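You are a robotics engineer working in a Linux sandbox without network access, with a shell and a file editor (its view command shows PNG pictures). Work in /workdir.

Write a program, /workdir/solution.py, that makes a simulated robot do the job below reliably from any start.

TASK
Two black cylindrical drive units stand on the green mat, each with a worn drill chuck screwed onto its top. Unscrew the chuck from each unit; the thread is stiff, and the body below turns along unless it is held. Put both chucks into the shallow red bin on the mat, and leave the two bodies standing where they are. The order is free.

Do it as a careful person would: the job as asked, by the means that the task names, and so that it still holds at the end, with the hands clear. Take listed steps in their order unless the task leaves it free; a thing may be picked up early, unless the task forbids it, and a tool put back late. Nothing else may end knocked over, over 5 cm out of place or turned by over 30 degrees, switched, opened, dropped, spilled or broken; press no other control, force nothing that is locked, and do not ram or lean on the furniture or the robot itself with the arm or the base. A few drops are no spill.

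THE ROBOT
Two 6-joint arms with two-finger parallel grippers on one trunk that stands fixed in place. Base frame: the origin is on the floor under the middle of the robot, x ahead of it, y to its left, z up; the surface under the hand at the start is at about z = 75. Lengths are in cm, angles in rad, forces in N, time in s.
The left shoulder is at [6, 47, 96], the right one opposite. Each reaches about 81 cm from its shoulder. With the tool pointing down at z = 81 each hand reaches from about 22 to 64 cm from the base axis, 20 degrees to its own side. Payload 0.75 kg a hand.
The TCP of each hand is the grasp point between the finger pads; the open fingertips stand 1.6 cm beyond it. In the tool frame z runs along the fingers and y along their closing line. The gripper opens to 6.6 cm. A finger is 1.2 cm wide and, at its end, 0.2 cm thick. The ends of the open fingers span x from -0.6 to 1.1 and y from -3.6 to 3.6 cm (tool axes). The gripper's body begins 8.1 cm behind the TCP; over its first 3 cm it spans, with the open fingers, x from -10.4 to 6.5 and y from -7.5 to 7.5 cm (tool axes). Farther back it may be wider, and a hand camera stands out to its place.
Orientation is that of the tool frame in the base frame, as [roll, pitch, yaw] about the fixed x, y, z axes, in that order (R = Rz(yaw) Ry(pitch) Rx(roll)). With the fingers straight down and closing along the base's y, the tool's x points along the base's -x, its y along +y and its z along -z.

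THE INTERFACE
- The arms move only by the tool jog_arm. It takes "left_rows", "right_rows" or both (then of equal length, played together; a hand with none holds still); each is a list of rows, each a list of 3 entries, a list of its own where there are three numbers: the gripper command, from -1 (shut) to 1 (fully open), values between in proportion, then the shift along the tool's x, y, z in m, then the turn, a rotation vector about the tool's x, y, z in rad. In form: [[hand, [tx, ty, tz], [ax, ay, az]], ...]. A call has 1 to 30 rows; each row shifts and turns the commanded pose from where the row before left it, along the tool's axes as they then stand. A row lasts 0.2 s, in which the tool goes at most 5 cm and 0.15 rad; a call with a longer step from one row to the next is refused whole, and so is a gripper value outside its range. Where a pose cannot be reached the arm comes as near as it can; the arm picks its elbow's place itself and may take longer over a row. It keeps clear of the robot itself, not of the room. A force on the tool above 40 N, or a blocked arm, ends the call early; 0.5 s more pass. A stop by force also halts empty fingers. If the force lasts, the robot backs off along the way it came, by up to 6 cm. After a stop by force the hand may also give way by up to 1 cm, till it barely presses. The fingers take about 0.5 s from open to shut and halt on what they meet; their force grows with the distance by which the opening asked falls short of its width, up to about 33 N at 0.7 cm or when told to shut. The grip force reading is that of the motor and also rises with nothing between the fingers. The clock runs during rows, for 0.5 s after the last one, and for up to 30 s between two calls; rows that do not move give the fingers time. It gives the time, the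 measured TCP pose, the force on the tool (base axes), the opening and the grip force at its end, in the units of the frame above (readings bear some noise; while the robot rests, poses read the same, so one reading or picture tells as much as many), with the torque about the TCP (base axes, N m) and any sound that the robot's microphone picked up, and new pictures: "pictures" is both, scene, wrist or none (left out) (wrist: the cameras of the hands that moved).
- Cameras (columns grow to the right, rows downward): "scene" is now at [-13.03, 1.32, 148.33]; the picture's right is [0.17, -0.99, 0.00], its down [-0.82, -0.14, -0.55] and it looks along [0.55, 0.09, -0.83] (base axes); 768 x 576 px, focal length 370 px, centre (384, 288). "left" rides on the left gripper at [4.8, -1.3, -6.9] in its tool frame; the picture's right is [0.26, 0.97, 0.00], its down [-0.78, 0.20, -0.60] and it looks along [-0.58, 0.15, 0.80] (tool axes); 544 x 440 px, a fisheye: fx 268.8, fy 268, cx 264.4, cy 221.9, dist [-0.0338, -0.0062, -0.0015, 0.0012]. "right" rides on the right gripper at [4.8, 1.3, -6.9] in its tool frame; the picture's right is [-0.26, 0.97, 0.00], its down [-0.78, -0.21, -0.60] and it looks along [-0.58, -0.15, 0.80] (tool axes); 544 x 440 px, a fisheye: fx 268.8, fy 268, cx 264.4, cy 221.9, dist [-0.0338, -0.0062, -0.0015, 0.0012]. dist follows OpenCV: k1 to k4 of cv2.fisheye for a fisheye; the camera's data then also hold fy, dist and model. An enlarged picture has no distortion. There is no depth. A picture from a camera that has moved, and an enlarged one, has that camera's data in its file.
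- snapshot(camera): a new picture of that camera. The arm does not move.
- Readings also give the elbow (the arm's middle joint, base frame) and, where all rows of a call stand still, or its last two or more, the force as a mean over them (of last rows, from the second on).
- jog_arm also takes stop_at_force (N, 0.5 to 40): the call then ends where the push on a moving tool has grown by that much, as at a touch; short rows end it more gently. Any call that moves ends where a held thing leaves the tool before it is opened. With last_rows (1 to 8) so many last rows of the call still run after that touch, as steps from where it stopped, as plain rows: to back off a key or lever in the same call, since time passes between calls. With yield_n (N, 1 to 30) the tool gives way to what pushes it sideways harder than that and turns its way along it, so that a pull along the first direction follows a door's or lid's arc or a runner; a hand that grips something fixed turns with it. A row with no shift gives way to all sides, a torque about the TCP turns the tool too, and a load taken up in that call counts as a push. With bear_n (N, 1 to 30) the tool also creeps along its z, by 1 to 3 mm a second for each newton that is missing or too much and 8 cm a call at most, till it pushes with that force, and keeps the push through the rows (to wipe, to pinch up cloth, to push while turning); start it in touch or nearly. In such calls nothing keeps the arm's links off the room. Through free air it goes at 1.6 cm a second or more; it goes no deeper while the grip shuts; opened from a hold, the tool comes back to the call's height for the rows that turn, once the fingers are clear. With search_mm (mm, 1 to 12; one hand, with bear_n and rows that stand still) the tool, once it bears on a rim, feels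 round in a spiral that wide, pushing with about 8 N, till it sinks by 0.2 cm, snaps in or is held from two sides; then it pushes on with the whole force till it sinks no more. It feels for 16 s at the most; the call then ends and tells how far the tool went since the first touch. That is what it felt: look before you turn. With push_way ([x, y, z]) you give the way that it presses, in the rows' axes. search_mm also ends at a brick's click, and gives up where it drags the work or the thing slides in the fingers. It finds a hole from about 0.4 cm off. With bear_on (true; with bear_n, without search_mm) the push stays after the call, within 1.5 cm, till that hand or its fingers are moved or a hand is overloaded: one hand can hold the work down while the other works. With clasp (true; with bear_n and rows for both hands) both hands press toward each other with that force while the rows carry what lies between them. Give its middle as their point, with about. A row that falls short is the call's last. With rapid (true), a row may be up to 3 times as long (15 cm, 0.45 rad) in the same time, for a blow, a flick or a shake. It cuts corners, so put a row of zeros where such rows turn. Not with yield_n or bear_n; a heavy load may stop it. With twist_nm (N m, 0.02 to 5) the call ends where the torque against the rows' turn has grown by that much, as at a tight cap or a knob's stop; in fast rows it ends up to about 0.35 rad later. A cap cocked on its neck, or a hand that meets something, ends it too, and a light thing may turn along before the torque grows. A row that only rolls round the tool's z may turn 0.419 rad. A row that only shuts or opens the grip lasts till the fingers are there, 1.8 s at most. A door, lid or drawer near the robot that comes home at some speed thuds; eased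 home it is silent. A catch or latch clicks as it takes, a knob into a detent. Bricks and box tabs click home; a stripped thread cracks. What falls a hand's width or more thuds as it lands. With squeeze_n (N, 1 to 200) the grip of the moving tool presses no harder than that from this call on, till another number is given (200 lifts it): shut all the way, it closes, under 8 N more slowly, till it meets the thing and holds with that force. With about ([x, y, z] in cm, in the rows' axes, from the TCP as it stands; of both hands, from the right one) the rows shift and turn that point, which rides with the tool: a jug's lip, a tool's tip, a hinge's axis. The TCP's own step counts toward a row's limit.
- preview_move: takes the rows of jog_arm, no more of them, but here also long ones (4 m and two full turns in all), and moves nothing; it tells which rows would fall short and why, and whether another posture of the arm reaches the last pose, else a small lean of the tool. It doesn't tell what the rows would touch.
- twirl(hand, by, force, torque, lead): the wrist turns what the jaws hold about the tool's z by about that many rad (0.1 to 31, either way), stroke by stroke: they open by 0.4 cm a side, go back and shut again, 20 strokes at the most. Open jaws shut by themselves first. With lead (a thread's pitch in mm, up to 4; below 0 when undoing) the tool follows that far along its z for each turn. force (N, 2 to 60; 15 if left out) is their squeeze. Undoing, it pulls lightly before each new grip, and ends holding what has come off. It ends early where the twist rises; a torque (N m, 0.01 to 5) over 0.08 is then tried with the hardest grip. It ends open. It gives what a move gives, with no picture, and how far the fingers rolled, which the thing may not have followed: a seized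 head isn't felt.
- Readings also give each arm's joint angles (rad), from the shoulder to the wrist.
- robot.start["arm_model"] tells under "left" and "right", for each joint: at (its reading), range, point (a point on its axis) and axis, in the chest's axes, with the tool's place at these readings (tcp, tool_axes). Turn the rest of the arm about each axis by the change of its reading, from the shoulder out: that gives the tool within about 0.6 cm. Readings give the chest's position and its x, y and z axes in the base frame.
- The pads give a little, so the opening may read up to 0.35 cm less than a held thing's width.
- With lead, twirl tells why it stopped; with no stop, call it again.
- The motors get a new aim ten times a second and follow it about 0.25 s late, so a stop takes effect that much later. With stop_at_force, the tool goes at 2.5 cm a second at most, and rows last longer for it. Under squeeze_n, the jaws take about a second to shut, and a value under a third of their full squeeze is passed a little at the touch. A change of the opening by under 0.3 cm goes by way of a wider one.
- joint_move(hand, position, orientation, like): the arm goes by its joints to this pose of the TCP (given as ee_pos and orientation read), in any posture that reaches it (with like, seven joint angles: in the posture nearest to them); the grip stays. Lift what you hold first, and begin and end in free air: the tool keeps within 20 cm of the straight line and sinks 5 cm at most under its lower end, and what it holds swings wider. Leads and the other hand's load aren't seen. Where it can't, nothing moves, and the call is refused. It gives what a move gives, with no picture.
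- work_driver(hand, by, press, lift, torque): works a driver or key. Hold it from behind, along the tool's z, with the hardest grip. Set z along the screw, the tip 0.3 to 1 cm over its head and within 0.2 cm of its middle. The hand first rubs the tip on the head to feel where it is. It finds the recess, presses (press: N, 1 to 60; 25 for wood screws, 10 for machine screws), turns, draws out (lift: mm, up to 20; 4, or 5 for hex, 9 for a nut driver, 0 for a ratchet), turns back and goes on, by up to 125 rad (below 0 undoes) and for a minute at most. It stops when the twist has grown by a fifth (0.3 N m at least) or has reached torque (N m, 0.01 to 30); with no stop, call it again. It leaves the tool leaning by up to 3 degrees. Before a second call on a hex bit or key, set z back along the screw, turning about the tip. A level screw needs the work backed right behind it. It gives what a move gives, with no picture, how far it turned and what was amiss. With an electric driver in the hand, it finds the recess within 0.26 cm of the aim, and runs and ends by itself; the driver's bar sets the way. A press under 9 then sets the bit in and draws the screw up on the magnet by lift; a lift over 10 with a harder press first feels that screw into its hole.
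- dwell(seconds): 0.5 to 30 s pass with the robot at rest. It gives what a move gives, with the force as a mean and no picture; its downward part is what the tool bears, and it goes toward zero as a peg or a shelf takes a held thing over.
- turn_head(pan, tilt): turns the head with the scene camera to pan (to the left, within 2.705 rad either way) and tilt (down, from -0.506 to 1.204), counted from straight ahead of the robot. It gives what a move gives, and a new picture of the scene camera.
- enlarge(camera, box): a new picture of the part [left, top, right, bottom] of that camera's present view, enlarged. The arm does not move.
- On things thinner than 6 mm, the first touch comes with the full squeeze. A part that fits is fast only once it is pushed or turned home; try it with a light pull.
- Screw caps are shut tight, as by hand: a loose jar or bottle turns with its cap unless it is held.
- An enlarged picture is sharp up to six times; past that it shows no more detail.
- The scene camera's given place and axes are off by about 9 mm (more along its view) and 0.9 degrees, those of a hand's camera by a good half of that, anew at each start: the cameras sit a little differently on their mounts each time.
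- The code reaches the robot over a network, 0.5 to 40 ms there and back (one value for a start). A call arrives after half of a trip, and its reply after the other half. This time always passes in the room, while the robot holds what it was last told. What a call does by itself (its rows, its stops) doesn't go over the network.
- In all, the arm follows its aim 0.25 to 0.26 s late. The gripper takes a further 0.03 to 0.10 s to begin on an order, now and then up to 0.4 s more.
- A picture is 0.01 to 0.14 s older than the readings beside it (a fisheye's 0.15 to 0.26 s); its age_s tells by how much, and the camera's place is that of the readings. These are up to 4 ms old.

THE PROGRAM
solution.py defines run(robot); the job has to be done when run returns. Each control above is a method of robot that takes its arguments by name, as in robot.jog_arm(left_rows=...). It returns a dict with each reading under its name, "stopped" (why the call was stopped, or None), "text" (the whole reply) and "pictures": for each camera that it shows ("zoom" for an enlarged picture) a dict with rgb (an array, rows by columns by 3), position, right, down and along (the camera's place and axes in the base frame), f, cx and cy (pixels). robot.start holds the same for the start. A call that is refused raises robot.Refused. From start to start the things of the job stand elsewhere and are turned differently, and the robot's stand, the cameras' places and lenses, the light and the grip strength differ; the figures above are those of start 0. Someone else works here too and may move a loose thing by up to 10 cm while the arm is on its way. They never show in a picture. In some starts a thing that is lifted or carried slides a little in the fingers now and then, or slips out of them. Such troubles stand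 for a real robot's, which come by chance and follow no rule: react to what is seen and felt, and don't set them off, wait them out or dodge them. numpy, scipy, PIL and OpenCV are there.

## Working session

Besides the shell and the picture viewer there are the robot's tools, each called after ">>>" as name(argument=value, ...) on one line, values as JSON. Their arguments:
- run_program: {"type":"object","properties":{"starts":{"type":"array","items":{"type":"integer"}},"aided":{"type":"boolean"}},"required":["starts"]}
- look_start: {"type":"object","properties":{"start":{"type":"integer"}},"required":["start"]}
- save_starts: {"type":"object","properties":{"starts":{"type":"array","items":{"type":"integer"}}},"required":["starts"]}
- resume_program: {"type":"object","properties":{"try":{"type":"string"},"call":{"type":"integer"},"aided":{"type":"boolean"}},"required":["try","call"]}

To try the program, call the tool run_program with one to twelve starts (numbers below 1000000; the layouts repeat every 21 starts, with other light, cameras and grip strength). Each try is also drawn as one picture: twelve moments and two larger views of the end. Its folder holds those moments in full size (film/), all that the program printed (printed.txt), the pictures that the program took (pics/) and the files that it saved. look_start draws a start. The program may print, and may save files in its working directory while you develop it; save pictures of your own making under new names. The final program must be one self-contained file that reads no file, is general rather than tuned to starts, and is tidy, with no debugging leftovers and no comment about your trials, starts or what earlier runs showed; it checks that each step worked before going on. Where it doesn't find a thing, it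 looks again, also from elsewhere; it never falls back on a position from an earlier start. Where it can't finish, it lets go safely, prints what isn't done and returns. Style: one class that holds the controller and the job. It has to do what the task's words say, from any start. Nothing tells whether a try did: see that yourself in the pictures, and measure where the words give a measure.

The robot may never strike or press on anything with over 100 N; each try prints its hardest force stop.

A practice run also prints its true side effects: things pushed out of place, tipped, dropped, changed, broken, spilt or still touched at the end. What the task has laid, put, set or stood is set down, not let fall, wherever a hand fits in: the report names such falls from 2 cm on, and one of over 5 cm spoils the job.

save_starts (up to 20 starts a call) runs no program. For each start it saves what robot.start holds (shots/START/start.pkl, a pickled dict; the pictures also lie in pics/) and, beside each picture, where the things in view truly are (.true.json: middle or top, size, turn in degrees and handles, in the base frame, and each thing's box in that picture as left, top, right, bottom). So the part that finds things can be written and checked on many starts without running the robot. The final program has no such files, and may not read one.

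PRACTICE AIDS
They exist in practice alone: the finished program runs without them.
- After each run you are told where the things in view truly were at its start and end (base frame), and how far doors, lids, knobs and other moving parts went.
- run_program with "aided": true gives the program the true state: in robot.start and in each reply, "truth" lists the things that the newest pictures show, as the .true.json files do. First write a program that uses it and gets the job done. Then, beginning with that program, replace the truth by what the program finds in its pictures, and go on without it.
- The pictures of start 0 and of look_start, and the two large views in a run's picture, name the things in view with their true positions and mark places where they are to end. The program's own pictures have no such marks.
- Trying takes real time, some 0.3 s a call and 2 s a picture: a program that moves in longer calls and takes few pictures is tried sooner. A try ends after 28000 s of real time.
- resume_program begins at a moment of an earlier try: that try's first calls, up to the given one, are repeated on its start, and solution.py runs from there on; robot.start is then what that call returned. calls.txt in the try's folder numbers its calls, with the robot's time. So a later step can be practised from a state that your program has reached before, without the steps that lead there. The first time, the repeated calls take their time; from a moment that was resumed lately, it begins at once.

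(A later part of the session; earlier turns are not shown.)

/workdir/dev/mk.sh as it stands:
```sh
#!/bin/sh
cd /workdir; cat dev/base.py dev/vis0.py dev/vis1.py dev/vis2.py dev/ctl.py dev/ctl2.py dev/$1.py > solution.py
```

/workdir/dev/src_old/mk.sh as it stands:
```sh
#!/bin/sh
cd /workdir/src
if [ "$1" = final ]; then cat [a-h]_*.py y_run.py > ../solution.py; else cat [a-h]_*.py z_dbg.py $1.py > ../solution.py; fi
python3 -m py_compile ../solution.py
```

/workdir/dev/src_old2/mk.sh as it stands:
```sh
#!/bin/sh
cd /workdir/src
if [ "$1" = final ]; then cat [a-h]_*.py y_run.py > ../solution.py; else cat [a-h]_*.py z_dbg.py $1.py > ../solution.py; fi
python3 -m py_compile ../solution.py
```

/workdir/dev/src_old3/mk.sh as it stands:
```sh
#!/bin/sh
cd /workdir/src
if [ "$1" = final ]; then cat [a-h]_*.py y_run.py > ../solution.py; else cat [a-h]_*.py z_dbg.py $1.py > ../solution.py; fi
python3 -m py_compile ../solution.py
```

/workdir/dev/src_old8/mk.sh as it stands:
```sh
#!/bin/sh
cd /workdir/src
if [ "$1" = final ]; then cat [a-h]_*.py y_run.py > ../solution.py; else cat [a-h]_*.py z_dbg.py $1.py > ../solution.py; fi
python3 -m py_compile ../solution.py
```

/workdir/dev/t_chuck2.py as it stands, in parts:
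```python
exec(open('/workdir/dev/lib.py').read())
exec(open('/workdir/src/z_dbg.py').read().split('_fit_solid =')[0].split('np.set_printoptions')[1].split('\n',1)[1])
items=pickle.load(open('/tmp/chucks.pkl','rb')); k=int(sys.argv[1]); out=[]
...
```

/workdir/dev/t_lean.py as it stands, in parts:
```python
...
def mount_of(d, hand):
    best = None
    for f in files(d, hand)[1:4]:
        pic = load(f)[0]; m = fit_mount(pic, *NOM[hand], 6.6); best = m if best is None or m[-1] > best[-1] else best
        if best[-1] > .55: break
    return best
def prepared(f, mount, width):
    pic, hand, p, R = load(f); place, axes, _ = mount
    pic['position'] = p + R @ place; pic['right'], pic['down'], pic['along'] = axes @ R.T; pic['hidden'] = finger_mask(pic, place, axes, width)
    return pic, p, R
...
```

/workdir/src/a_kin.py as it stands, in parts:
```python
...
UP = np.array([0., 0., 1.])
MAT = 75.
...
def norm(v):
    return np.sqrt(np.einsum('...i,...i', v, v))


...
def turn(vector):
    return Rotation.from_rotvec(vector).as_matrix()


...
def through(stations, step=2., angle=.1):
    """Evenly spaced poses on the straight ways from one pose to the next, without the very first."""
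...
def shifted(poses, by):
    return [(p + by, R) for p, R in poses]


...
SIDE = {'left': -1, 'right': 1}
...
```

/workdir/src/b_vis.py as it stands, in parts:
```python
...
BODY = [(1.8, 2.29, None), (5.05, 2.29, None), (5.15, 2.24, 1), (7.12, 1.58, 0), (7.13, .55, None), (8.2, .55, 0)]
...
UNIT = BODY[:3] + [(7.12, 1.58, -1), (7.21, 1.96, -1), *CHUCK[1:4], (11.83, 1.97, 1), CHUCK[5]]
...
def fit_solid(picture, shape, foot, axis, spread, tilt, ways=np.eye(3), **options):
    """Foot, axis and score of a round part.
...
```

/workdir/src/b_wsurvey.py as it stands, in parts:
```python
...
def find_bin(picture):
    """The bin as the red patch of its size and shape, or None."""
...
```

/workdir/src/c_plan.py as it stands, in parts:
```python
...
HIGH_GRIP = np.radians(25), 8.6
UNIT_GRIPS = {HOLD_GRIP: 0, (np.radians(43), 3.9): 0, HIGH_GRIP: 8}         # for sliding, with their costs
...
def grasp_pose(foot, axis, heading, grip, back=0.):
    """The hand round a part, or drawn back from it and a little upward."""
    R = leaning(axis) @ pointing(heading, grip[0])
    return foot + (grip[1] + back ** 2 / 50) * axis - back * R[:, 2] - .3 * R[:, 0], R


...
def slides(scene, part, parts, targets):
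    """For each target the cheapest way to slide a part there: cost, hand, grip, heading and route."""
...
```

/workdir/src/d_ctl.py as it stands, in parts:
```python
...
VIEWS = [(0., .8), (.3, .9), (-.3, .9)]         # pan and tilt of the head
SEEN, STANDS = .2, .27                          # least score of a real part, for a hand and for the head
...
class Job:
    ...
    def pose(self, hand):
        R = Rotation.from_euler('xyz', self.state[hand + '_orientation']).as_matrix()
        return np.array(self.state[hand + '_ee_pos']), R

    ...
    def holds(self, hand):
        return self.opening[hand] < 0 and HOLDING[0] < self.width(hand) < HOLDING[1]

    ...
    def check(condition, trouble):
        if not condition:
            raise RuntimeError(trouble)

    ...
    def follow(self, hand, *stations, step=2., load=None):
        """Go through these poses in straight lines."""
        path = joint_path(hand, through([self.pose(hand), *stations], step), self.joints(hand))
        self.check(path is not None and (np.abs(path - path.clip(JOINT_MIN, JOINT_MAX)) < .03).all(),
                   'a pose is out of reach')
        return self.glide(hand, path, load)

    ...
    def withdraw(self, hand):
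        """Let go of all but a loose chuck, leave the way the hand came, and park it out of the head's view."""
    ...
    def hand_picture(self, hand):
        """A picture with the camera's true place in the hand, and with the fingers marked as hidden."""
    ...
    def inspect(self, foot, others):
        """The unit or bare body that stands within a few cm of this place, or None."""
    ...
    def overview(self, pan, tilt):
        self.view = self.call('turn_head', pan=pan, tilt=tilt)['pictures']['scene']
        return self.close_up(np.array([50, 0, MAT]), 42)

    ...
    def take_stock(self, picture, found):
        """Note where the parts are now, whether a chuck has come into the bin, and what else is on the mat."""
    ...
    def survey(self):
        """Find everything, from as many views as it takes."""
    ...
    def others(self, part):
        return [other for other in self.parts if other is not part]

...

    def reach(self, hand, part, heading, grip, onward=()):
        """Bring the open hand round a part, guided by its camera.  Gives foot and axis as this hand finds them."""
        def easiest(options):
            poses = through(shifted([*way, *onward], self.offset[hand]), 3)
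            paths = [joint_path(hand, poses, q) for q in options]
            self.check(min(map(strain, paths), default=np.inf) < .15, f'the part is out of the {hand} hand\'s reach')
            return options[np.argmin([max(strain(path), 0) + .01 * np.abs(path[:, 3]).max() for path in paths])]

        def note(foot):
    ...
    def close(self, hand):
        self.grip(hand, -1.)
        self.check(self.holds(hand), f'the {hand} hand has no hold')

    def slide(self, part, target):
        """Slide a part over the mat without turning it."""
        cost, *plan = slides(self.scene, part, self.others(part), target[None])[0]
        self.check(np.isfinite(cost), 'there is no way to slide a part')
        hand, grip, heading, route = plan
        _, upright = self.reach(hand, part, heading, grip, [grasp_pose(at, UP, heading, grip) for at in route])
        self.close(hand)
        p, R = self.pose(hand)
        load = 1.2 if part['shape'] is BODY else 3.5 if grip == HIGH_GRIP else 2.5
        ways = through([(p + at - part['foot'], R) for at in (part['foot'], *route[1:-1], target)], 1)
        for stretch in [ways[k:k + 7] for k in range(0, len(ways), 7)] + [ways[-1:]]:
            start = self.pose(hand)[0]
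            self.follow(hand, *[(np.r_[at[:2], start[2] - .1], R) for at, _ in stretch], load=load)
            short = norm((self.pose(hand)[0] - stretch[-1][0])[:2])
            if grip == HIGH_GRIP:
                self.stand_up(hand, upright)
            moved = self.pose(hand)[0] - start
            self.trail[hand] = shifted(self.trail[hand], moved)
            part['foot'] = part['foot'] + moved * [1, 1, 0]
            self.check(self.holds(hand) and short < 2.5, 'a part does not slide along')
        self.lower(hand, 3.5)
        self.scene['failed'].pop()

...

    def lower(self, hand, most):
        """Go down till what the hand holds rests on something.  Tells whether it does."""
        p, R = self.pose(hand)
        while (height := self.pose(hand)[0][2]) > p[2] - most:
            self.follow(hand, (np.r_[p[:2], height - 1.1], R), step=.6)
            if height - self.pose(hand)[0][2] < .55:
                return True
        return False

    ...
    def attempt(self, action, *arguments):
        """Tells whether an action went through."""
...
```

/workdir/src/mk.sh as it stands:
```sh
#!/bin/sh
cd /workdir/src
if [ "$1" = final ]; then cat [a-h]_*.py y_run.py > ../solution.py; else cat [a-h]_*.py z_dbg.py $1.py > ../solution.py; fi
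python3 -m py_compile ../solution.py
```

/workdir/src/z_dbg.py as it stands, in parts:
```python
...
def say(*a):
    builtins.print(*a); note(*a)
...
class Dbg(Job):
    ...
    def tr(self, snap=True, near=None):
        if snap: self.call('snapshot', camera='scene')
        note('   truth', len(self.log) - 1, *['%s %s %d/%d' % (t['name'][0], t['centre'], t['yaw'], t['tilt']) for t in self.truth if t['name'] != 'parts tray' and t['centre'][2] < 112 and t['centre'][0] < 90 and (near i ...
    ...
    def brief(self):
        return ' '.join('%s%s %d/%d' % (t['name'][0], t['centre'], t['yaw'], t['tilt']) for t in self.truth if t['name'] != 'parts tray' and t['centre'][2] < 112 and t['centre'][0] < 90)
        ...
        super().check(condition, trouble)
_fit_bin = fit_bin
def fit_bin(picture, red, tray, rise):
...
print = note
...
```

View /workdir/pics/lean5.png

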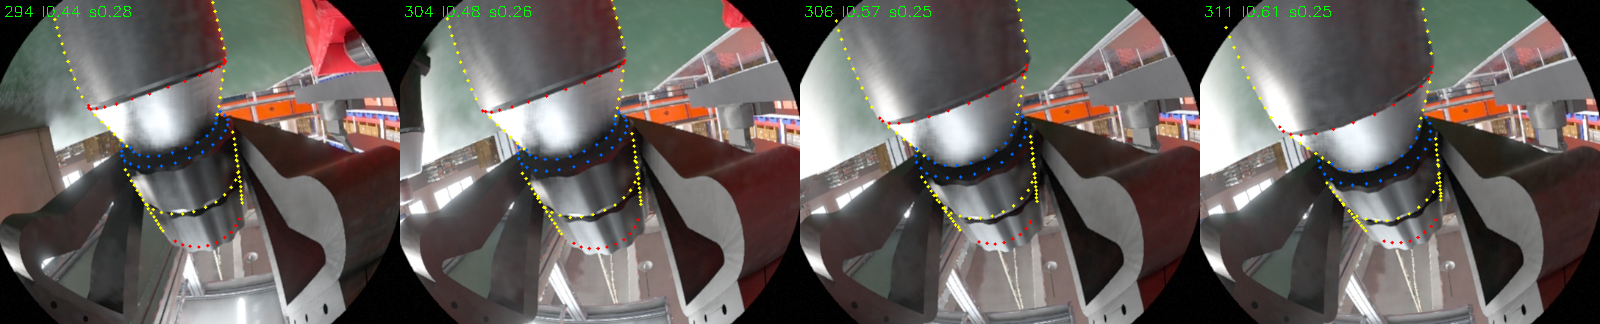

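```bash
cd /workdir; rm -rf dev/src_old9; cp -r src dev/src_old9; python3 - <<'E'
import re
s = open('src/d_ctl.py').read()
a, b = s.index('    def slide(self, part, target):'), s.index('    def lower(self, hand, most):')
s = s[:a] + '''    def drag(self, hand, part, *stations, **options):
        """Like follow, with a part in the hand: its place and the hand's way back move along."""
        start = self.pose(hand)[0]
        self.follow(hand, *stations, **options)
        moved = self.pose(hand)[0] - start
        self.trail[hand], part['foot'] = shifted(self.trail[hand], moved), part['foot'] + moved * [1, 1, 0]

    def slide(self, part, target):
        """Slide a part over the mat without turning it.  One held by its top would trip, so it goes just above it."""
        cost, *plan = slides(self.scene, part, self.others(part), target[None])[0]
        self.check(np.isfinite(cost), 'there is no way to slide a part')
        hand, grip, heading, route = plan
        _, upright = self.reach(hand, part, heading, grip, [grasp_pose(at, UP, heading, grip) for at in route])
        self.close(hand)
        (p, R), hangs = self.pose(hand), grip == HIGH_GRIP
        load = 1.2 if part['shape'] is BODY else 5. if hangs else 2.5
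        ways = through([(p + at - part['foot'], R) for at in (part['foot'], *route[1:-1], target)], 1)
        try:
            for stretch in [ways[k:k + 7] for k in range(0, len(ways), 7)] + [ways[-1:]]:
                level = p[2] + 1 if hangs else self.pose(hand)[0][2] - .1
                self.drag(hand, part, *[(np.r_[at[:2], level], R) for at, _ in stretch], load=load)
                short = norm((self.pose(hand)[0] - stretch[-1][0])[:2])
                self.check(self.holds(hand) and short < 2.5, 'a part does not slide along')
        finally:
            if self.holds(hand):
                if hangs:
                    self.stand_up(hand, part, upright, p[2])
                self.lower(hand, 3.5)
        self.scene['failed'].pop()

    def stand_up(self, hand, part, upright, level):
        """Go back over the base of a unit that has swung in the fingers, lower each time, till it is seen upright."""
        for height in level - np.linspace(0, 1.5, 8):
            picture, (p, R) = self.hand_picture(hand), self.pose(hand)
            _, axis, score = fit_swung(picture, p + .3 * R[:, 0], R[:, 1], HIGH_GRIP[1], upright)
            if norm(axis - upright) < .15 and score > SEEN:
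                return
            way = p, p - HIGH_GRIP[1] * (axis - upright)
            self.drag(hand, part, *[(np.r_[at[:2], height], R) for at in way], step=.7, load=0.)
        raise RuntimeError('a unit does not stand up')

''' + s[b:]
open('src/d_ctl.py', 'w').write(s)
v = open('src/b_vis.py').read()
v = v.rstrip('\n') + '''


def fit_swung(picture, pivot, hinge, height, upright):
    """Like fit_solid, for a unit that is pinched at this height and may have swung about the line between the pads."""
    dimmed, axes = dict(picture, rgb=.6 * picture['rgb']), turn(np.outer(np.linspace(-.75, .75, 11), hinge)) @ upright
    return max((fit_solid(dimmed, UNIT, pivot - height * axis, axis, .3, .06, tries=800, seeds=12) for axis in axes),
               key=lambda found: found[2])
''' + v[len(v.rstrip('\n')) + 1:]
open('src/b_vis.py', 'w').write(v)
z = open('src/z_dbg.py').read()
z = z.replace("    def reach(self, hand, part", """    def drag(self, hand, part, *a, **k):
        super().drag(hand, part, *a, **k)
        if self.truth: self.tr(True, part['foot'])
    def reach(self, hand, part""")
z = z.replace("_fit_bin = fit_bin", """_fit_swung = fit_swung
def fit_swung(picture, pivot, hinge, height, upright):
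    d, Dbg.me = Dbg.me, None
    f, a, s = _fit_swung(picture, pivot, hinge, height, upright); Dbg.me = d
    say('SWUNG', len(d.log) - 1, a - upright, '%.2f score %.2f' % (norm(a - upright), s)); return f, a, s
_fit_bin = fit_bin""")
open('src/z_dbg.py', 'w').write(z)
E
cat > src/x9.py <<'E'
def experiment(x):
    x.survey(); x.attempt(x.step)
    for hand in SIDE: x.withdraw(hand)
    x.survey(); say('end', len(x.log), x.brief())
E
head -5 src/b_wsurvey.py; tail -12 src/b_vis.py; src/mk.sh x9
```

```text
# ---------------------------------------------------------------- the scene camera's view of the mat

BIN_HALF = np.array([10., 7., 2.25])
    middle, height = (CHUCK[0][0] + CHUCK[-1][0]) / 2, 2.9 if part['along'][2] > .7 else 2.1
    dimmed = dict(picture, rgb=.6 * picture['rgb'])         # its sides shine when it lies
    expected = foot + height * UP - middle * part['along']
    at, along, score = fit_solid(dimmed, CHUCK, expected, part['along'], spread, .15, **options)
    return at + middle * along - height * UP, UP, score


def fit_swung(picture, pivot, hinge, height, upright):
    """Like fit_solid, for a unit that is pinched at this height and may have swung about the line between the pads."""
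    dimmed, axes = dict(picture, rgb=.6 * picture['rgb']), turn(np.outer(np.linspace(-.75, .75, 11), hinge)) @ upright
    return max((fit_solid(dimmed, UNIT, pivot - height * axis, axis, .3, .06, tries=800, seeds=12) for axis in axes),
               key=lambda found: found[2])
```

>>> resume_program(try="042_start223", call=236, aided=true)

```text
start 223: the program ran to its end; ended at 430 s after 22 calls; force stops 0; side effects: none; picture: runs/043_start223/film.png
truly, at the start (base frame, cm): drive unit middle [56.6, -5.5, 78.6], turned -114.0 degrees; keyless chuck middle [56.6, -5.5, 85.5], turned -114.0 degrees; parts bin middle [37.9, -15.0, 77.3], turned -64.0 degrees; drive unit middle [58.7, -27.7, 78.6], turned 80.0 degrees; keyless chuck middle [58.7, -27.7, 85.5], turned 80.0 degrees
truly, at the end (base frame, cm): drive unit middle [56.6, -4.8, 78.6], turned -110.0 degrees; keyless chuck middle [36.6, -11.1, 77.5], turned -9.0 degrees; parts bin middle [37.9, -15.0, 77.3], turned -64.0 degrees; drive unit middle [58.7, -27.7, 78.6], turned 80.0 degrees; keyless chuck middle [58.7, -27.7, 85.5], turned 80.0 degrees
TROUBLE 21 the bin and the two units are not all to be seen
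rview(*view)) for view in VIEWS),
    ~~~~~~~~~~^^^^^^^^^^^^^^^^^^^^^^^^^^^^^^^^^^^^^^^^^^^^^^^^^^^^^^^^^^^^^^^
               'the bin and the two units are not all to be seen')
               ^^^^^^^^^^^^^^^^^^^^^^^^^^^^^^^^^^^^^^^^^^^^^^^^^^^
  File "solution.py", line 1480, in check
    super().check(condition, trouble)
    ~~~~~~~~~~~~~^^^^^^^^^^^^^^^^^^^^
  File "solution.py", line 885, in check
    raise RuntimeError(trouble)
RuntimeError: the bin and the two units are not all to be seen
```

```bash
cd /workdir; cat runs/043_start223/log.txt | cut -c1-220 | head -50
```

```text
   fit 3 U foot [ 59.67 -27.69  73.66] moved [ 1.35 -0.63 -1.34] tilt [0. 0.] score 0.48
   fit 4 U foot [51.17 -3.98 74.46] moved [ 0.42 -0.07 -0.54] tilt [0. 0.] score 0.22
   fit 4 B foot [52.55 -4.25 75.9 ] moved [ 1.8  -0.34  0.9 ] tilt [-0.  0.] score 0.05
   fit 5 U foot [69.62 48.62 76.44] moved [-0.95 -0.52  1.44] tilt [-0.  0.] score 0.12
   fit 5 B foot [70.69 50.06 74.84] moved [ 0.12  0.92 -0.16] tilt [-0.  0.] score 0.01
   fit 6 U foot [ 60.32 -16.21  76.08] moved [-2.09  0.31  1.08] tilt [-0.  0.] score 0.02
   fit 6 B foot [ 60.99 -16.31  75.79] moved [-1.42  0.21  0.79] tilt [0. 0.] score 0.02
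   fit 7 U foot [ 72.31 -44.1   73.28] moved [ 2.44 -1.37 -1.72] tilt [0. 0.] score 0.08
   fit 7 B foot [ 70.81 -43.59  74.94] moved [ 0.94 -0.87 -0.06] tilt [-0. -0.] score 0.03
   fit 10 U foot [ 59.56 -27.8   73.82] moved [ 1.22 -0.62 -1.18] tilt [0. 0.] score 0.47
   fit 11 U foot [50.96 -3.86 74.51] moved [ 0.39 -0.09 -0.49] tilt [0. 0.] score 0.19
   fit 11 B foot [54.17 -4.31 74.09] moved [ 3.6  -0.55 -0.91] tilt [-0. -0.] score 0.03
   fit 12 U foot [ 48.11 -22.89  78.05] moved [-0.38  0.19  3.05] tilt [ 0. -0.] score 0.11
   fit 12 B foot [ 47.77 -23.3   74.98] moved [-0.73 -0.22 -0.02] tilt [0. 0.] score 0.04
   fit 13 U foot [ 69.54 -30.01  73.4 ] moved [ 2.23  0.98 -1.6 ] tilt [0. 0.] score 0.05
   fit 13 B foot [ 66.21 -30.55  75.19] moved [-1.09  0.44  0.19] tilt [0. 0.] score 0.18
   fit 14 U foot [ 69.48 -42.49  76.24] moved [-1.28  0.34  1.24] tilt [-0. -0.] score 0.09
   fit 14 B foot [ 73.37 -44.97  74.17] moved [ 2.62 -2.14 -0.83] tilt [0. 0.] score 0.02
   fit 17 U foot [ 59.8  -27.55  73.57] moved [ 1.46 -0.62 -1.43] tilt [0. 0.] score 0.48
   fit 18 U foot [51.05 -4.08 74.46] moved [ 0.39 -0.03 -0.54] tilt [0. 0.] score 0.23
   fit 18 B foot [49.2  -4.12 76.1 ] moved [-1.46 -0.07  1.1 ] tilt [-0.  0.] score 0.07
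   fit 19 U foot [ 69.33 -42.92  76.33] moved [-1.02  0.37  1.33] tilt [-0. -0.] score 0.08
   fit 19 B foot [ 71.37 -44.06  74.49] moved [ 1.02 -0.77 -0.51] tilt [-0.  0.] score 0.03
   fit 20 U foot [53.64 -8.57 75.78] moved [-3.38 -0.76  0.78] tilt [0. 0.] score 0.03
   fit 20 B foot [57.01 -8.8  73.98] moved [-0.02 -0.99 -1.02] tilt [0. 0.] score 0.08
   fit 21 U foot [ 60.36 -20.85  74.84] moved [ 0.14  0.16 -0.16] tilt [ 0. -0.] score 0.03
   fit 21 B foot [ 58.47 -22.28  77.12] moved [-1.75 -1.26  2.12] tilt [-0. -0.] score 0.06
TROUBLE 21 the bin and the two units are not all to be seen
   truth 22 d [56.6, -4.8, 78.6] -110/0 k [36.6, -11.1, 77.5] -9/90 p [37.9, -15.0, 77.3] -64/0 d [58.7, -27.7, 78.6] 80/0 k [58.7, -27.7, 85.5] 80/0
Traceback (most recent call last):
  File "solution.py", line 1497, in run
    try: experiment(x)
         ~~~~~~~~~~^^^
  File "solution.py", line 1501, in experiment
    x.survey(); x.attempt(x.step)
    ~~~~~~~~^^
  File "solution.py", line 1447, in survey
    super().survey(); self.tr(False); b = self.scene['bin']
    ~~~~~~~~~~~~~~^^
  File "solution.py", line 1106, in survey
    self.check(any(self.find_things(self.overview(*view)) for view in VIEWS),
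    ~~~~~~~~~~^^^^^^^^^^^^^^^^^^^^^^^^^^^^^^^^^^^^^^^^^^^^^^^^^^^^^^^^^^^^^^^
  File "solution.py", line 1480, in check
    super().check(condition, trouble)
    ~~~~~~~~~~~~~^^^^^^^^^^^^^^^^^^^^
  File "solution.py", line 885, in check
    raise RuntimeError(trouble)
RuntimeError: the bin and the two units are not all to be seen
```

```bash
cd /workdir; cat > src/x9.py <<'E'
def experiment(x):
    pic = x.overview(*VIEWS[0]); x.scene['bin'] = find_bin(pic)
    x.take_stock(pic, [x.inspect(np.array([56.6, -4.8, MAT]), []), x.inspect(np.array([58.7, -27.7, MAT]), [])]); x.binned = 1
    for g in list(UNIT_GRIPS):
        if g != HIGH_GRIP: del UNIT_GRIPS[g]
    x.attempt(x.step)
    for hand in SIDE: x.withdraw(hand)
    x.survey(); say('end', len(x.log), x.brief())
E
src/mk.sh x9
```

```text
(no output)
```

>>> resume_program(try="042_start223", call=236, aided=true)

```text
start 223: the program ran to its end; ended at 456 s after 45 calls; force stops 0; side effects: drive was pushed out of place; picture: runs/044_start223/film.png
truly, at the start (base frame, cm): drive unit middle [56.6, -5.5, 78.6], turned -114.0 degrees; keyless chuck middle [56.6, -5.5, 85.5], turned -114.0 degrees; parts bin middle [37.9, -15.0, 77.3], turned -64.0 degrees; drive unit middle [58.7, -27.7, 78.6], turned 80.0 degrees; keyless chuck middle [58.7, -27.7, 85.5], turned 80.0 degrees
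truly, at the end (base frame, cm): drive unit middle [56.6, -4.8, 78.6], turned -110.0 degrees; keyless chuck middle [36.6, -11.1, 77.5], turned -9.0 degrees; parts bin middle [37.9, -15.0, 77.3], turned -64.0 degrees; drive unit middle [46.6, 5.8, 78.6], turned 80.0 degrees; keyless chuck middle [46.6, 5.8, 85.5], turned 80.0 degrees
SWUNG 33 [-0.02  0.01 -0.  ] 0.02 score 0.43
end 46 d[56.6, -4.8, 78.6] -110/0 k[36.6, -11.1, 77.5] -9/90 p[37.9, -15.0, 77.3] -64/0 d[46.6, 5.8, 78.6] 80/0 k[46.6, 5.8, 85.5] 80/0
```

```bash
cd /workdir; cat runs/044_start223/log.txt | cut -c1-220 | head -90
```

```text
   fit 3 U foot [58.01 -5.01 74.55] moved [ 1.41 -0.21 -0.45] tilt [-0. -0.] score 0.04
   fit 3 B foot [57.65 -4.39 73.49] moved [ 1.05  0.41 -1.51] tilt [0. 0.] score 0.61
   fit 4 U foot [ 59.64 -27.68  73.69] moved [ 0.95  0.02 -1.31] tilt [0. 0.] score 0.45
SLIDE 4 [ 58.29 -27.15] [46.  6.]
REACH 4 right heading 90 pitch 25
  glide 6 r t404 p [ 54.8 -41.   95.2] miss [ 0.13  0.15 -0.77] qmiss [  3  14   3   1 -10  -3] tau [-0.2  0.1 -1.5] q [ 0.52  1.3   0.61  1.44 -1.8 ] w 6.63
   fit 7 U foot [ 58.44 -28.47  73.59] moved [ 0.22 -0.97 -1.42] tilt [0.6 2.7] score 0.55
   fit 7 U foot [ 60.59 -51.33  73.59] moved [-0.  0.  0.] tilt [0.6 2.7] score 0.00
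  glide 8 r t407 p [ 58.3 -35.4  88.1] miss [-0.26  0.37 -0.13] qmiss [ 5  3  1 -1  8  1] tau [ 0.4  0.8 -0.4] q [ 0.85  1.2   1.08  1.46 -2.04] w 6.63
   fit 9 U foot [ 57.76 -27.71  73.59] moved [-0.57  0.78  0.  ] tilt [1.5 2.9] score 0.51
  glide 10 r t409 p [ 58.2 -31.2  85.1] miss [ 0.15 -0.11  0.15] qmiss [-2 -4  1  1 -6 -1] tau [-0.7 -0.  -0.9] q [ 0.88  1.25  1.13  1.35 -2.07] w 6.63
   fit 11 U foot [ 57.73 -27.54  73.88] moved [-0.04  0.13  0.29] tilt [1.4 2.5] score 0.45
  glide 12 r t411 p [ 57.7 -26.6  82.6] miss [-0.23  0.39 -0.09] qmiss [ 8 -4 10  3 -8 -4] tau [-0.8 -0.   0.2] q [ 0.93  1.26  1.18  1.27 -2.09] w 6.63
  glide 13 r t413 p [ 57.7 -26.9  82.8] miss [-0.21  0.13  0.07] qmiss [ 2  3 -7 -6 14  7] tau [ 0.3  0.5 -0. ] q [ 0.93  1.24  1.18  1.29 -2.08] w 6.63
  offset [-0.57 -0.39 -1.12] [-0.57 -0.39 -1.12]
  closed right 3.89
  glide 15 r t417 p [ 55.2 -22.8  84.5] miss [0.4  0.29 0.63] qmiss [ 2 -3  1 32 -2 -6] tau [-0.9 -3.5 -0.1] q [ 0.83  1.41  1.27  1.21 -2.13] w 3.88
   truth 16 d [56.1, -23.5, 80.3] 78/2 k [56.0, -23.6, 87.2] 78/2
  glide 17 r t419 p [ 53.4 -18.   83.5] miss [-0.4   0.35 -0.33] qmiss [ 8  6  0 -6  4 -2] tau [-0.5 -2.8 -2.5] q [ 0.84  1.42  1.29  1.14 -2.11] w 3.88
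   truth 18 d [54.3, -18.8, 79.3] 80/1 k [54.3, -18.7, 86.2] 80/1
  glide 19 r t422 p [ 52.  -13.6  83.6] miss [-0.23  0.21 -0.29] qmiss [5 6 0 0 1 2] tau [ 0.  -4.1 -0.7] q [ 0.83  1.44  1.35  1.06 -2.09] w 3.88
   truth 20 d [53.0, -14.4, 79.4] 80/1 k [53.0, -14.3, 86.3] 80/1
  glide 21 r t424 p [49.6 -9.8 83.4] miss [-0.15  0.06 -0.42] qmiss [ 2  5  4  1 -5 -4] tau [-0.8 -3.  -2.5] q [ 0.8   1.49  1.42  0.98 -2.11] w 3.88
   truth 22 d [50.6, -10.6, 79.2] 79/1 k [50.6, -10.5, 86.1] 79/1
  glide 23 r t427 p [46.9 -5.4 83.8] miss [-0.41  0.39 -0.09] qmiss [ 9  4 -2  4  5  6] tau [ 0.  -3.1 -0.7] q [ 0.79  1.51  1.49  0.92 -2.11] w 3.88
   truth 24 d [47.9, -6.1, 79.6] 80/1 k [47.9, -6.1, 86.5] 80/1
  glide 25 r t430 p [45.7 -1.4 83.4] miss [-0.03 -0.08 -0.41] qmiss [  1   3   1 -12  -6   6] tau [-0.6 -3.2 -1.3] q [ 0.82  1.45  1.5   0.84 -2.06] w 3.88
   truth 26 d [46.8, -2.2, 79.3] 80/1 k [46.8, -2.0, 86.2] 80/1
  glide 27 r t432 p [43.8  3.3 83.4] miss [-0.42  0.12 -0.45] qmiss [ 6  7  1 -2  5  2] tau [-0.7 -2.6 -2.6] q [ 0.87  1.36  1.52  0.78 -1.99] w 3.88
   truth 28 d [44.8, 2.6, 79.2] 80/1 k [44.9, 2.7, 86.1] 80/1
  glide 29 r t434 p [44.9  6.4 83.4] miss [-0.55  0.11 -0.46] qmiss [ 6  4  6  1  6 -2] tau [-0.4 -3.1 -1.5] q [ 0.96  1.17  1.44  0.76 -1.85] w 3.88
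   truth 30 d [45.8, 5.6, 79.2] 81/1 k [45.9, 5.8, 86.1] 81/1
  glide 31 r t436 p [45.7  6.3 83.8] miss [ 0.21  0.   -0.09] qmiss [-1  4 -3  8 -7 -9] tau [-0.4 -3.6  0.1] q [ 0.96  1.16  1.44  0.75 -1.86] w 3.88
   truth 32 d [46.6, 5.6, 79.6] 80/1 k [46.6, 5.6, 86.5] 80/1
SWUNG 33 [-0.02  0.01 -0.  ] 0.02 score 0.43
  glide 34 r t440 p [45.6  6.5 82.8] miss [-0.14  0.15  0.12] qmiss [ 1  3 -4  9  7 -6] tau [-0.1 -2.7 -1.8] q [ 0.98  1.15  1.47  0.76 -1.89] w 3.88
  glide 35 r t441 p [45.6  6.7 82.8] miss [-0.07  0.43  1.13] qmiss [  6 -16  -4   5   0   9] tau [ 0.9 -0.2  1.8] q [ 0.98  1.15  1.48  0.75 -1.89] w 3.88
   truth 36 d [56.6, -4.8, 78.6] -110/0 k [36.6, -11.1, 77.5] -9/90 p [37.9, -15.0, 77.3] -64/0 d [46.6, 5.9, 78.7] 80/2 k [46.6, 6.1, 85.6] 80/2
  glide 37 r t443 p [45.6  6.6 82.8] miss [ 0.01 -0.16 -0.12] qmiss [ -1  -3  -3 -33  -1  16] tau [-1.   2.2 -1.4] q [ 0.98  1.14  1.45  0.75 -1.88] w 3.86
  glide 39 r t447 p [42.8 -8.1 96.5] miss [ 0.01 -0.22  0.35] qmiss [ -3 -11   6   0   2  -6] tau [-0.8  0.2 -1.8] q [ 0.4   1.46  0.6   0.97 -1.2 ] w 6.58
  glide 40 r t452 p [ 32.8 -34.8 118.8] miss [-0.64  0.15  0.31] qmiss [ 10 -24   8  -5  -2   9] tau [0.4 1.2 0. ] q [-0.72  2.06  0.59  0.97 -1.19] w 6.58
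   fit 44 U foot [47.29  6.36 73.67] moved [ 1.08  0.36 -1.33] tilt [0. 0.] score 0.48
   fit 45 U foot [52.92 -4.08 74.3 ] moved [-3.23  0.21 -0.7 ] tilt [-0. -0.] score 0.05
   fit 45 B foot [57.65 -4.39 73.49] moved [ 1.51 -0.11 -1.51] tilt [0. 0.] score 0.59
   truth 45 d [56.6, -4.8, 78.6] -110/0 k [36.6, -11.1, 77.5] -9/90 p [37.9, -15.0, 77.3] -64/0 d [46.6, 5.8, 78.6] 80/0 k [46.6, 5.8, 85.5] 80/0
SURVEY 45 bin [ 37.8  -14.59] 116 contents 98 1 ('B', array([56.15, -4.3 ]), array([56.14, -4.29])) ('U', array([46.16,  6.24]), array([ 58.29, -27.15]))
end 46 d[56.6, -4.8, 78.6] -110/0 k[36.6, -11.1, 77.5] -9/90 p[37.9, -15.0, 77.3] -64/0 d[46.6, 5.8, 78.6] 80/0 k[46.6, 5.8, 85.5] 80/0
```

```bash
cd /workdir; sed -i 's/else 5\. if hangs else 2\.5/else 4. if hangs else 2.5/' src/d_ctl.py; cat > src/x10.py <<'E'
def experiment(x):
    pic = x.overview(*VIEWS[0]); x.scene['bin'] = find_bin(pic)
    x.take_stock(pic, [x.inspect(np.array([56.6, -4.8, MAT]), []), x.inspect(np.array([58.7, -27.7, MAT]), [])]); x.binned = 1
    for g in list(UNIT_GRIPS):
        if g != HIGH_GRIP: del UNIT_GRIPS[g]
    drag = x.drag
    def low(hand, part, *stations, **k):
        if k['load']: stations = shifted(stations, -1.05 * UP); k['load'] = 2.5
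        drag(hand, part, *stations, **k)
    x.drag = low
    x.attempt(x.step)
    for hand in SIDE: x.withdraw(hand)
    x.survey(); say('end', len(x.log), x.brief())
E
src/mk.sh x10
```

```text
(no output)
```

>>> resume_program(try="042_start223", call=236, aided=true)

```text
start 223: the program ran to its end; ended at 466 s after 53 calls; force stops 0; side effects: drive was pushed out of place; picture: runs/045_start223/film.png
truly, at the start (base frame, cm): drive unit middle [56.6, -5.5, 78.6], turned -114.0 degrees; keyless chuck middle [56.6, -5.5, 85.5], turned -114.0 degrees; parts bin middle [37.9, -15.0, 77.3], turned -64.0 degrees; drive unit middle [58.7, -27.7, 78.6], turned 80.0 degrees; keyless chuck middle [58.7, -27.7, 85.5], turned 80.0 degrees
truly, at the end (base frame, cm): drive unit middle [56.6, -4.8, 78.6], turned -110.0 degrees; keyless chuck middle [36.6, -11.1, 77.5], turned -9.0 degrees; parts bin middle [37.9, -15.0, 77.3], turned -64.0 degrees; drive unit middle [45.3, -1.3, 78.6], turned 85.0 degrees; keyless chuck middle [45.3, -1.3, 85.5], turned 85.0 degrees
SWUNG 33 [ 0.05  0.4  -0.11] 0.41 score 0.24
SWUNG 36 [ 0.06  0.24 -0.04] 0.25 score 0.22
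SWUNG 39 [ 0.03  0.16 -0.02] 0.17 score 0.24
SWUNG 42 [-0.02  0.01 -0.  ] 0.02 score 0.39
end 54 d[56.6, -4.8, 78.6] -110/0 k[36.6, -11.1, 77.5] -9/90 p[37.9, -15.0, 77.3] -64/0 d[45.3, -1.3, 78.6] 85/0 k[45.3, -1.3, 85.5] 85/0
```

```bash
cd /workdir; cat runs/045_start223/log.txt | cut -c1-220 | sed -n 15,70p
```

```text
  offset [-0.56 -0.39 -1.13] [-0.56 -0.39 -1.13]
  closed right 3.84
  glide 15 r t416 p [ 55.1 -23.   82.8] miss [0.28 0.06 0.06] qmiss [-1  5 -3 15 -3 -6] tau [-0.4 -4.3  0.4] q [ 0.86  1.41  1.26  1.19 -2.15] w 3.84
   truth 16 d [56.0, -23.9, 78.7] 79/1 k [55.9, -23.8, 85.6] 79/1
  glide 17 r t419 p [ 54.2 -18.5  83. ] miss [ 0.4  -0.16  0.27] qmiss [-6  2 -8 11  2 -8] tau [ 0.5 -0.8  0.8] q [ 0.85  1.42  1.32  1.12 -2.14] w 3.8
   truth 18 d [55.1, -20.4, 79.2] 79/15 k [55.1, -18.6, 85.8] 79/15
  glide 19 r t421 p [ 52.4 -13.9  82.6] miss [ 0.09 -0.07 -0.1 ] qmiss [-2  6 -8 -9  5  2] tau [ 0.4 -1.4  1.1] q [ 0.85  1.43  1.35  1.05 -2.11] w 3.8
   truth 20 d [53.3, -17.1, 79.4] 81/31 k [53.4, -13.6, 85.3] 81/31
  glide 21 r t424 p [49.8 -9.9 82.5] miss [-0.03 -0.06 -0.22] qmiss [ 0  3  1 -3 -2  2] tau [-0.9 -2.1 -2. ] q [ 0.82  1.49  1.43  0.97 -2.13] w 3.8
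   truth 22 d [50.7, -13.3, 79.4] 81/33 k [50.8, -9.5, 85.2] 81/33
  glide 23 r t426 p [46.6 -5.5 82.4] miss [-0.66  0.33 -0.34] qmiss [11  3  7  3  1 18] tau [-0.4 -1.   0.7] q [ 0.81  1.52  1.51  0.9  -2.12] w 3.8
   truth 24 d [47.5, -8.8, 79.3] 83/34 k [47.8, -5.0, 85.1] 83/34
  glide 25 r t429 p [45.6 -1.1 82.6] miss [-0.2   0.21 -0.15] qmiss [  5   5 -11 -13   1  -6] tau [ 0.1 -2.1 -0. ] q [ 0.84  1.44  1.52  0.83 -2.1 ] w 3.82
   truth 26 d [46.6, -4.4, 79.5] 83/33 k [46.7, -0.6, 85.2] 83/33
  glide 27 r t432 p [44.2  3.  82.4] miss [-0.07 -0.14 -0.33] qmiss [ 0  1  4 -1 -1  3] tau [ 0.3 -1.1 -2.7] q [ 0.88  1.36  1.54  0.76 -2.02] w 3.82
   truth 28 d [45.1, -0.3, 79.3] 83/34 k [45.4, 3.5, 85.1] 83/34
  glide 29 r t434 p [45.4  6.1 82.4] miss [-0.09 -0.19 -0.32] qmiss [-3  2  7  2  4 -3] tau [-0.2 -1.1 -1.1] q [ 0.97  1.17  1.46  0.75 -1.87] w 3.82
   truth 30 d [46.2, 2.7, 79.3] 84/34 k [46.5, 6.5, 85.0] 84/34
  glide 31 r t435 p [45.5  6.2 82.4] miss [-0.01 -0.11 -0.32] qmiss [ 1  2  7  3 -6 -2] tau [-0.9 -1.8 -1.9] q [ 0.97  1.17  1.46  0.74 -1.87] w 3.82
   truth 32 d [46.2, 2.8, 79.3] 83/34 k [46.5, 6.7, 85.0] 83/34
SWUNG 33 [ 0.05  0.4  -0.11] 0.41 score 0.24
  glide 34 r t440 p [44.6  3.1 82.7] miss [-0.49  0.3  -0.1 ] qmiss [ 6  3 -2 -1  8 -6] tau [ 0.3 -0.5  1.3] q [ 0.89  1.34  1.52  0.78 -2.  ] w 3.76
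   truth 35 d [45.4, 0.4, 79.2] 86/25 k [45.7, 3.3, 85.5] 86/25
SWUNG 36 [ 0.06  0.24 -0.04] 0.25 score 0.22
  glide 37 r t444 p [44.4  1.  82.8] miss [0.35 0.   0.19] qmiss [-4  1 -8  3 -1 -5] tau [-0.2  0.7  1.3] q [ 0.85  1.43  1.57  0.79 -2.09] w 3.74
   truth 38 d [45.4, -0.7, 79.0] 85/10 k [45.5, 0.5, 85.7] 85/10
SWUNG 39 [ 0.03  0.16 -0.02] 0.17 score 0.24
  glide 40 r t448 p [44.2 -0.3 82.6] miss [0.12 0.02 0.19] qmiss [-2  0 -4 -3  1 -2] tau [ 0.3  0.1 -0.1] q [ 0.83  1.48  1.59  0.81 -2.14] w 3.75
   truth 41 d [45.3, -1.3, 78.6] 85/0 k [45.3, -1.3, 85.5] 85/0
SWUNG 42 [-0.02  0.01 -0.  ] 0.02 score 0.39
  glide 43 r t452 p [44.3  0.1 82.6] miss [0.05 0.39 1.14] qmiss [  4 -14  -5   2   7  14] tau [1.  2.7 0.6] q [ 0.84  1.47  1.61  0.82 -2.15] w 3.75
   truth 44 d [56.6, -4.8, 78.6] -110/0 k [36.6, -11.1, 77.5] -9/90 p [37.9, -15.0, 77.3] -64/0 d [45.3, -1.2, 78.7] 85/3 k [45.4, -0.8, 85.6] 85/3
  glide 45 r t453 p [44.3  0.  82.6] miss [ 0.08 -0.05  0.05] qmiss [-2 -2  0 -2  0  3] tau [-0.6  0.2  1.2] q [ 0.84  1.47  1.61  0.82 -2.15] w 3.73
  glide 47 r t457 p [ 41.4 -14.8  95.1] miss [-0.12 -0.08  0.09] qmiss [-1 -4  1 -3  5 -3] tau [ 0.5 -0.1 -0. ] q [ 0.26  1.72  0.67  0.94 -1.4 ] w 6.59
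  glide 48 r t463 p [ 33.2 -34.4 120.2] miss [-0.42 -0.2   0.56] qmiss [ -9 -21   4   9   0  -8] tau [0.5 1.5 1. ] q [-0.72  2.05  0.68  0.94 -1.4 ] w 6.59
   fit 52 U foot [45.92 -0.9  73.89] moved [ 1.16 -0.26 -1.11] tilt [0. 0.] score 0.51
   fit 53 U foot [53.96 -4.23 73.13] moved [-2.18  0.06 -1.87] tilt [-0.  0.] score 0.03
   fit 53 B foot [57.69 -4.4  73.44] moved [ 1.55 -0.11 -1.56] tilt [0. 0.] score 0.58
   truth 53 d [56.6, -4.8, 78.6] -110/0 k [36.6, -11.1, 77.5] -9/90 p [37.9, -15.0, 77.3] -64/0 d [45.3, -1.3, 78.6] 85/0 k [45.3, -1.3, 85.5] 85/0
SURVEY 53 bin [ 37.8  -14.59] 116 contents 98 1 ('B', array([56.15, -4.3 ]), array([56.14, -4.29])) ('U', array([45.  , -0.89]), array([ 58.29, -27.15]))
end 54 d[56.6, -4.8, 78.6] -110/0 k[36.6, -11.1, 77.5] -9/90 p[37.9, -15.0, 77.3] -64/0 d[45.3, -1.3, 78.6] 85/0 k[45.3, -1.3, 85.5] 85/0
```

```bash
cd /workdir; src/mk.sh final; cp solution.py dev/final_046.py; md5sum solution.py; awk 'length > 120' solution.py | wc -l; diff dev/final_041.py solution.py; cat > dev/t_lean6.py <<'E'
from t_lean import *
from final_046 import fit_swung
import pickle
from multiprocessing import Pool
def one(job):
    d, hand, before, fs = job; cv2.setNumThreads(1)
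    m = mount_of(d, hand); pic, p, R = prepared(before, m, 6.6)
    foot, upright, s = fit_solid(pic, UNIT, p + 4.5 * R[:, 2] + .3 * R[:, 0] - 9 * UP, UP, .8, .05); text = d[-3:] + ' ' + hand
    for f in fs[::-1][::3][::-1]:
        pic, p, R = prepared(f, m, 3.9); _, a, s = fit_swung(pic, p + .3 * R[:, 0], R[:, 1], HIGH_GRIP[1], upright)
        text += '  %s: %.2f/%.2f' % (os.path.basename(f)[:3], norm(a - upright), s)
    return text
if __name__ == '__main__':
    for text in Pool(2).imap(one, [j for j in pickle.load(open('dev/lean_sets.pkl', 'rb')) if not j[0].endswith('211')]): print(text)
E
time OMP_NUM_THREADS=1 OPENBLAS_NUM_THREADS=1 python3 dev/t_lean6.py
```

```text
df8d2ec7da59e980cad41089f56a57e5  solution.py
0
349a350,356
> def fit_swung(picture, pivot, hinge, height, upright):
>     """Like fit_solid, for a unit that is pinched at this height and may have swung about the line between the pads."""
>     dimmed, axes = dict(picture, rgb=.6 * picture['rgb']), turn(np.outer(np.linspace(-.75, .75, 11), hinge)) @ upright
>     return max((fit_solid(dimmed, UNIT, pivot - height * axis, axis, .3, .06, tries=800, seeds=12) for axis in axes),
>                key=lambda found: found[2])
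> 
> 
1158a1166,1172
>     def drag(self, hand, part, *stations, **options):
>         """Like follow, with a part in the hand: its place and the hand's way back move along."""
>         start = self.pose(hand)[0]
>         self.follow(hand, *stations, **options)
>         moved = self.pose(hand)[0] - start
>         self.trail[hand], part['foot'] = shifted(self.trail[hand], moved), part['foot'] + moved * [1, 1, 0]
> 
1160c1174
<         """Slide a part over the mat without turning it."""
---
>         """Slide a part over the mat without turning it.  One held by its top would trip, so it goes just above it."""
1166,1167c1180,1181
<         p, R = self.pose(hand)
<         load = 1.2 if part['shape'] is BODY else 3.5 if grip == HIGH_GRIP else 2.5
---
>         (p, R), hangs = self.pose(hand), grip == HIGH_GRIP
>         load = 1.2 if part['shape'] is BODY else 4. if hangs else 2.5
1169,1179c1183,1193
<         for stretch in [ways[k:k + 7] for k in range(0, len(ways), 7)] + [ways[-1:]]:
<             start = self.pose(hand)[0]
<             self.follow(hand, *[(np.r_[at[:2], start[2] - .1], R) for at, _ in stretch], load=load)
<             short = norm((self.pose(hand)[0] - stretch[-1][0])[:2])
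<             if grip == HIGH_GRIP:
<                 self.stand_up(hand, upright)
<             moved = self.pose(hand)[0] - start
<             self.trail[hand] = shifted(self.trail[hand], moved)
<             part['foot'] = part['foot'] + moved * [1, 1, 0]
<             self.check(self.holds(hand) and short < 2.5, 'a part does not slide along')
<         self.lower(hand, 3.5)
---
>         try:
>             for stretch in [ways[k:k + 7] for k in range(0, len(ways), 7)] + [ways[-1:]]:
>                 level = p[2] + 1 if hangs else self.pose(hand)[0][2] - .1
>                 self.drag(hand, part, *[(np.r_[at[:2], level], R) for at, _ in stretch], load=load)
>                 short = norm((self.pose(hand)[0] - stretch[-1][0])[:2])
>                 self.check(self.holds(hand) and short < 2.5, 'a part does not slide along')
>         finally:
>             if self.holds(hand):
>                 if hangs:
>                     self.stand_up(hand, part, upright, p[2])
>                 self.lower(hand, 3.5)
1182,1184c1196,1198
<     def stand_up(self, hand, upright):
<         """Dragged by its top, a unit may tip in the fingers.  If it has, go back over its base."""
<         for _ in range(3):
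---
>     def stand_up(self, hand, part, upright, level):
>         """Go back over the base of a unit that has swung in the fingers, lower each time, till it is seen upright."""
>         for height in level - np.linspace(0, 1.5, 8):
1186,1189c1200,1201
<             guesses = [turn(lean * R[:, 1]) @ upright for lean in (0, .75, -.75)]
<             fits = (fit_solid(picture, UNIT, p + .3 * R[:, 0] - HIGH_GRIP[1] * axis, axis, .5, .22) for axis in guesses)
<             lean = next((axis for _, axis, score in fits if score > SEEN), upright) - upright
<             if norm(lean) < .17:
---
>             _, axis, score = fit_swung(picture, p + .3 * R[:, 0], R[:, 1], HIGH_GRIP[1], upright)
>             if norm(axis - upright) < .15 and score > SEEN:
1191c1203,1205
<             self.follow(hand, (p - HIGH_GRIP[1] * lean - .3 * UP, R), step=.7, load=0.)
---
>             way = p, p - HIGH_GRIP[1] * (axis - upright)
>             self.drag(hand, part, *[(np.r_[at[:2], height], R) for at in way], step=.7, load=0.)
>         raise RuntimeError('a unit does not stand up')
136 left  260: 0.04/0.41  266: 0.03/0.44
210 left  282: 0.01/0.43
212 left  230: 0.06/0.45  236: 0.04/0.46
213 left  218: 0.41/0.34  224: 0.42/0.37  231: 0.13/0.39
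213 right  030: 0.01/0.46
214 left  190: 0.02/0.38  196: 0.03/0.43  203: 0.04/0.44
218 left  029: 0.23/0.33
218 left  244: 0.09/0.31  250: 0.02/0.39
219 left  309: 0.04/0.39  315: 0.06/0.41  321: 0.04/0.39
220 left  249: 0.05/0.44
221 left  211: 0.02/0.46  217: 0.02/0.42
222 left  247: 0.01/0.52  253: 0.02/0.50
223 right  292: 0.01/0.40  298: 0.02/0.39  304: 0.25/0.21  311: 0.42/0.16
226 left  238: 0.00/0.40
230 left  233: 0.06/0.44  239: 0.06/0.44
234 left  067: 0.01/0.41
234 left  334: 0.01/0.47  341: 0.05/0.42  347: 0.22/0.45  353: 0.03/0.46
234 right  378: 0.03/0.39
241 left  275: 0.02/0.46
real	0m56.023s
user	1m37.846s
sys	0m5.346s
```

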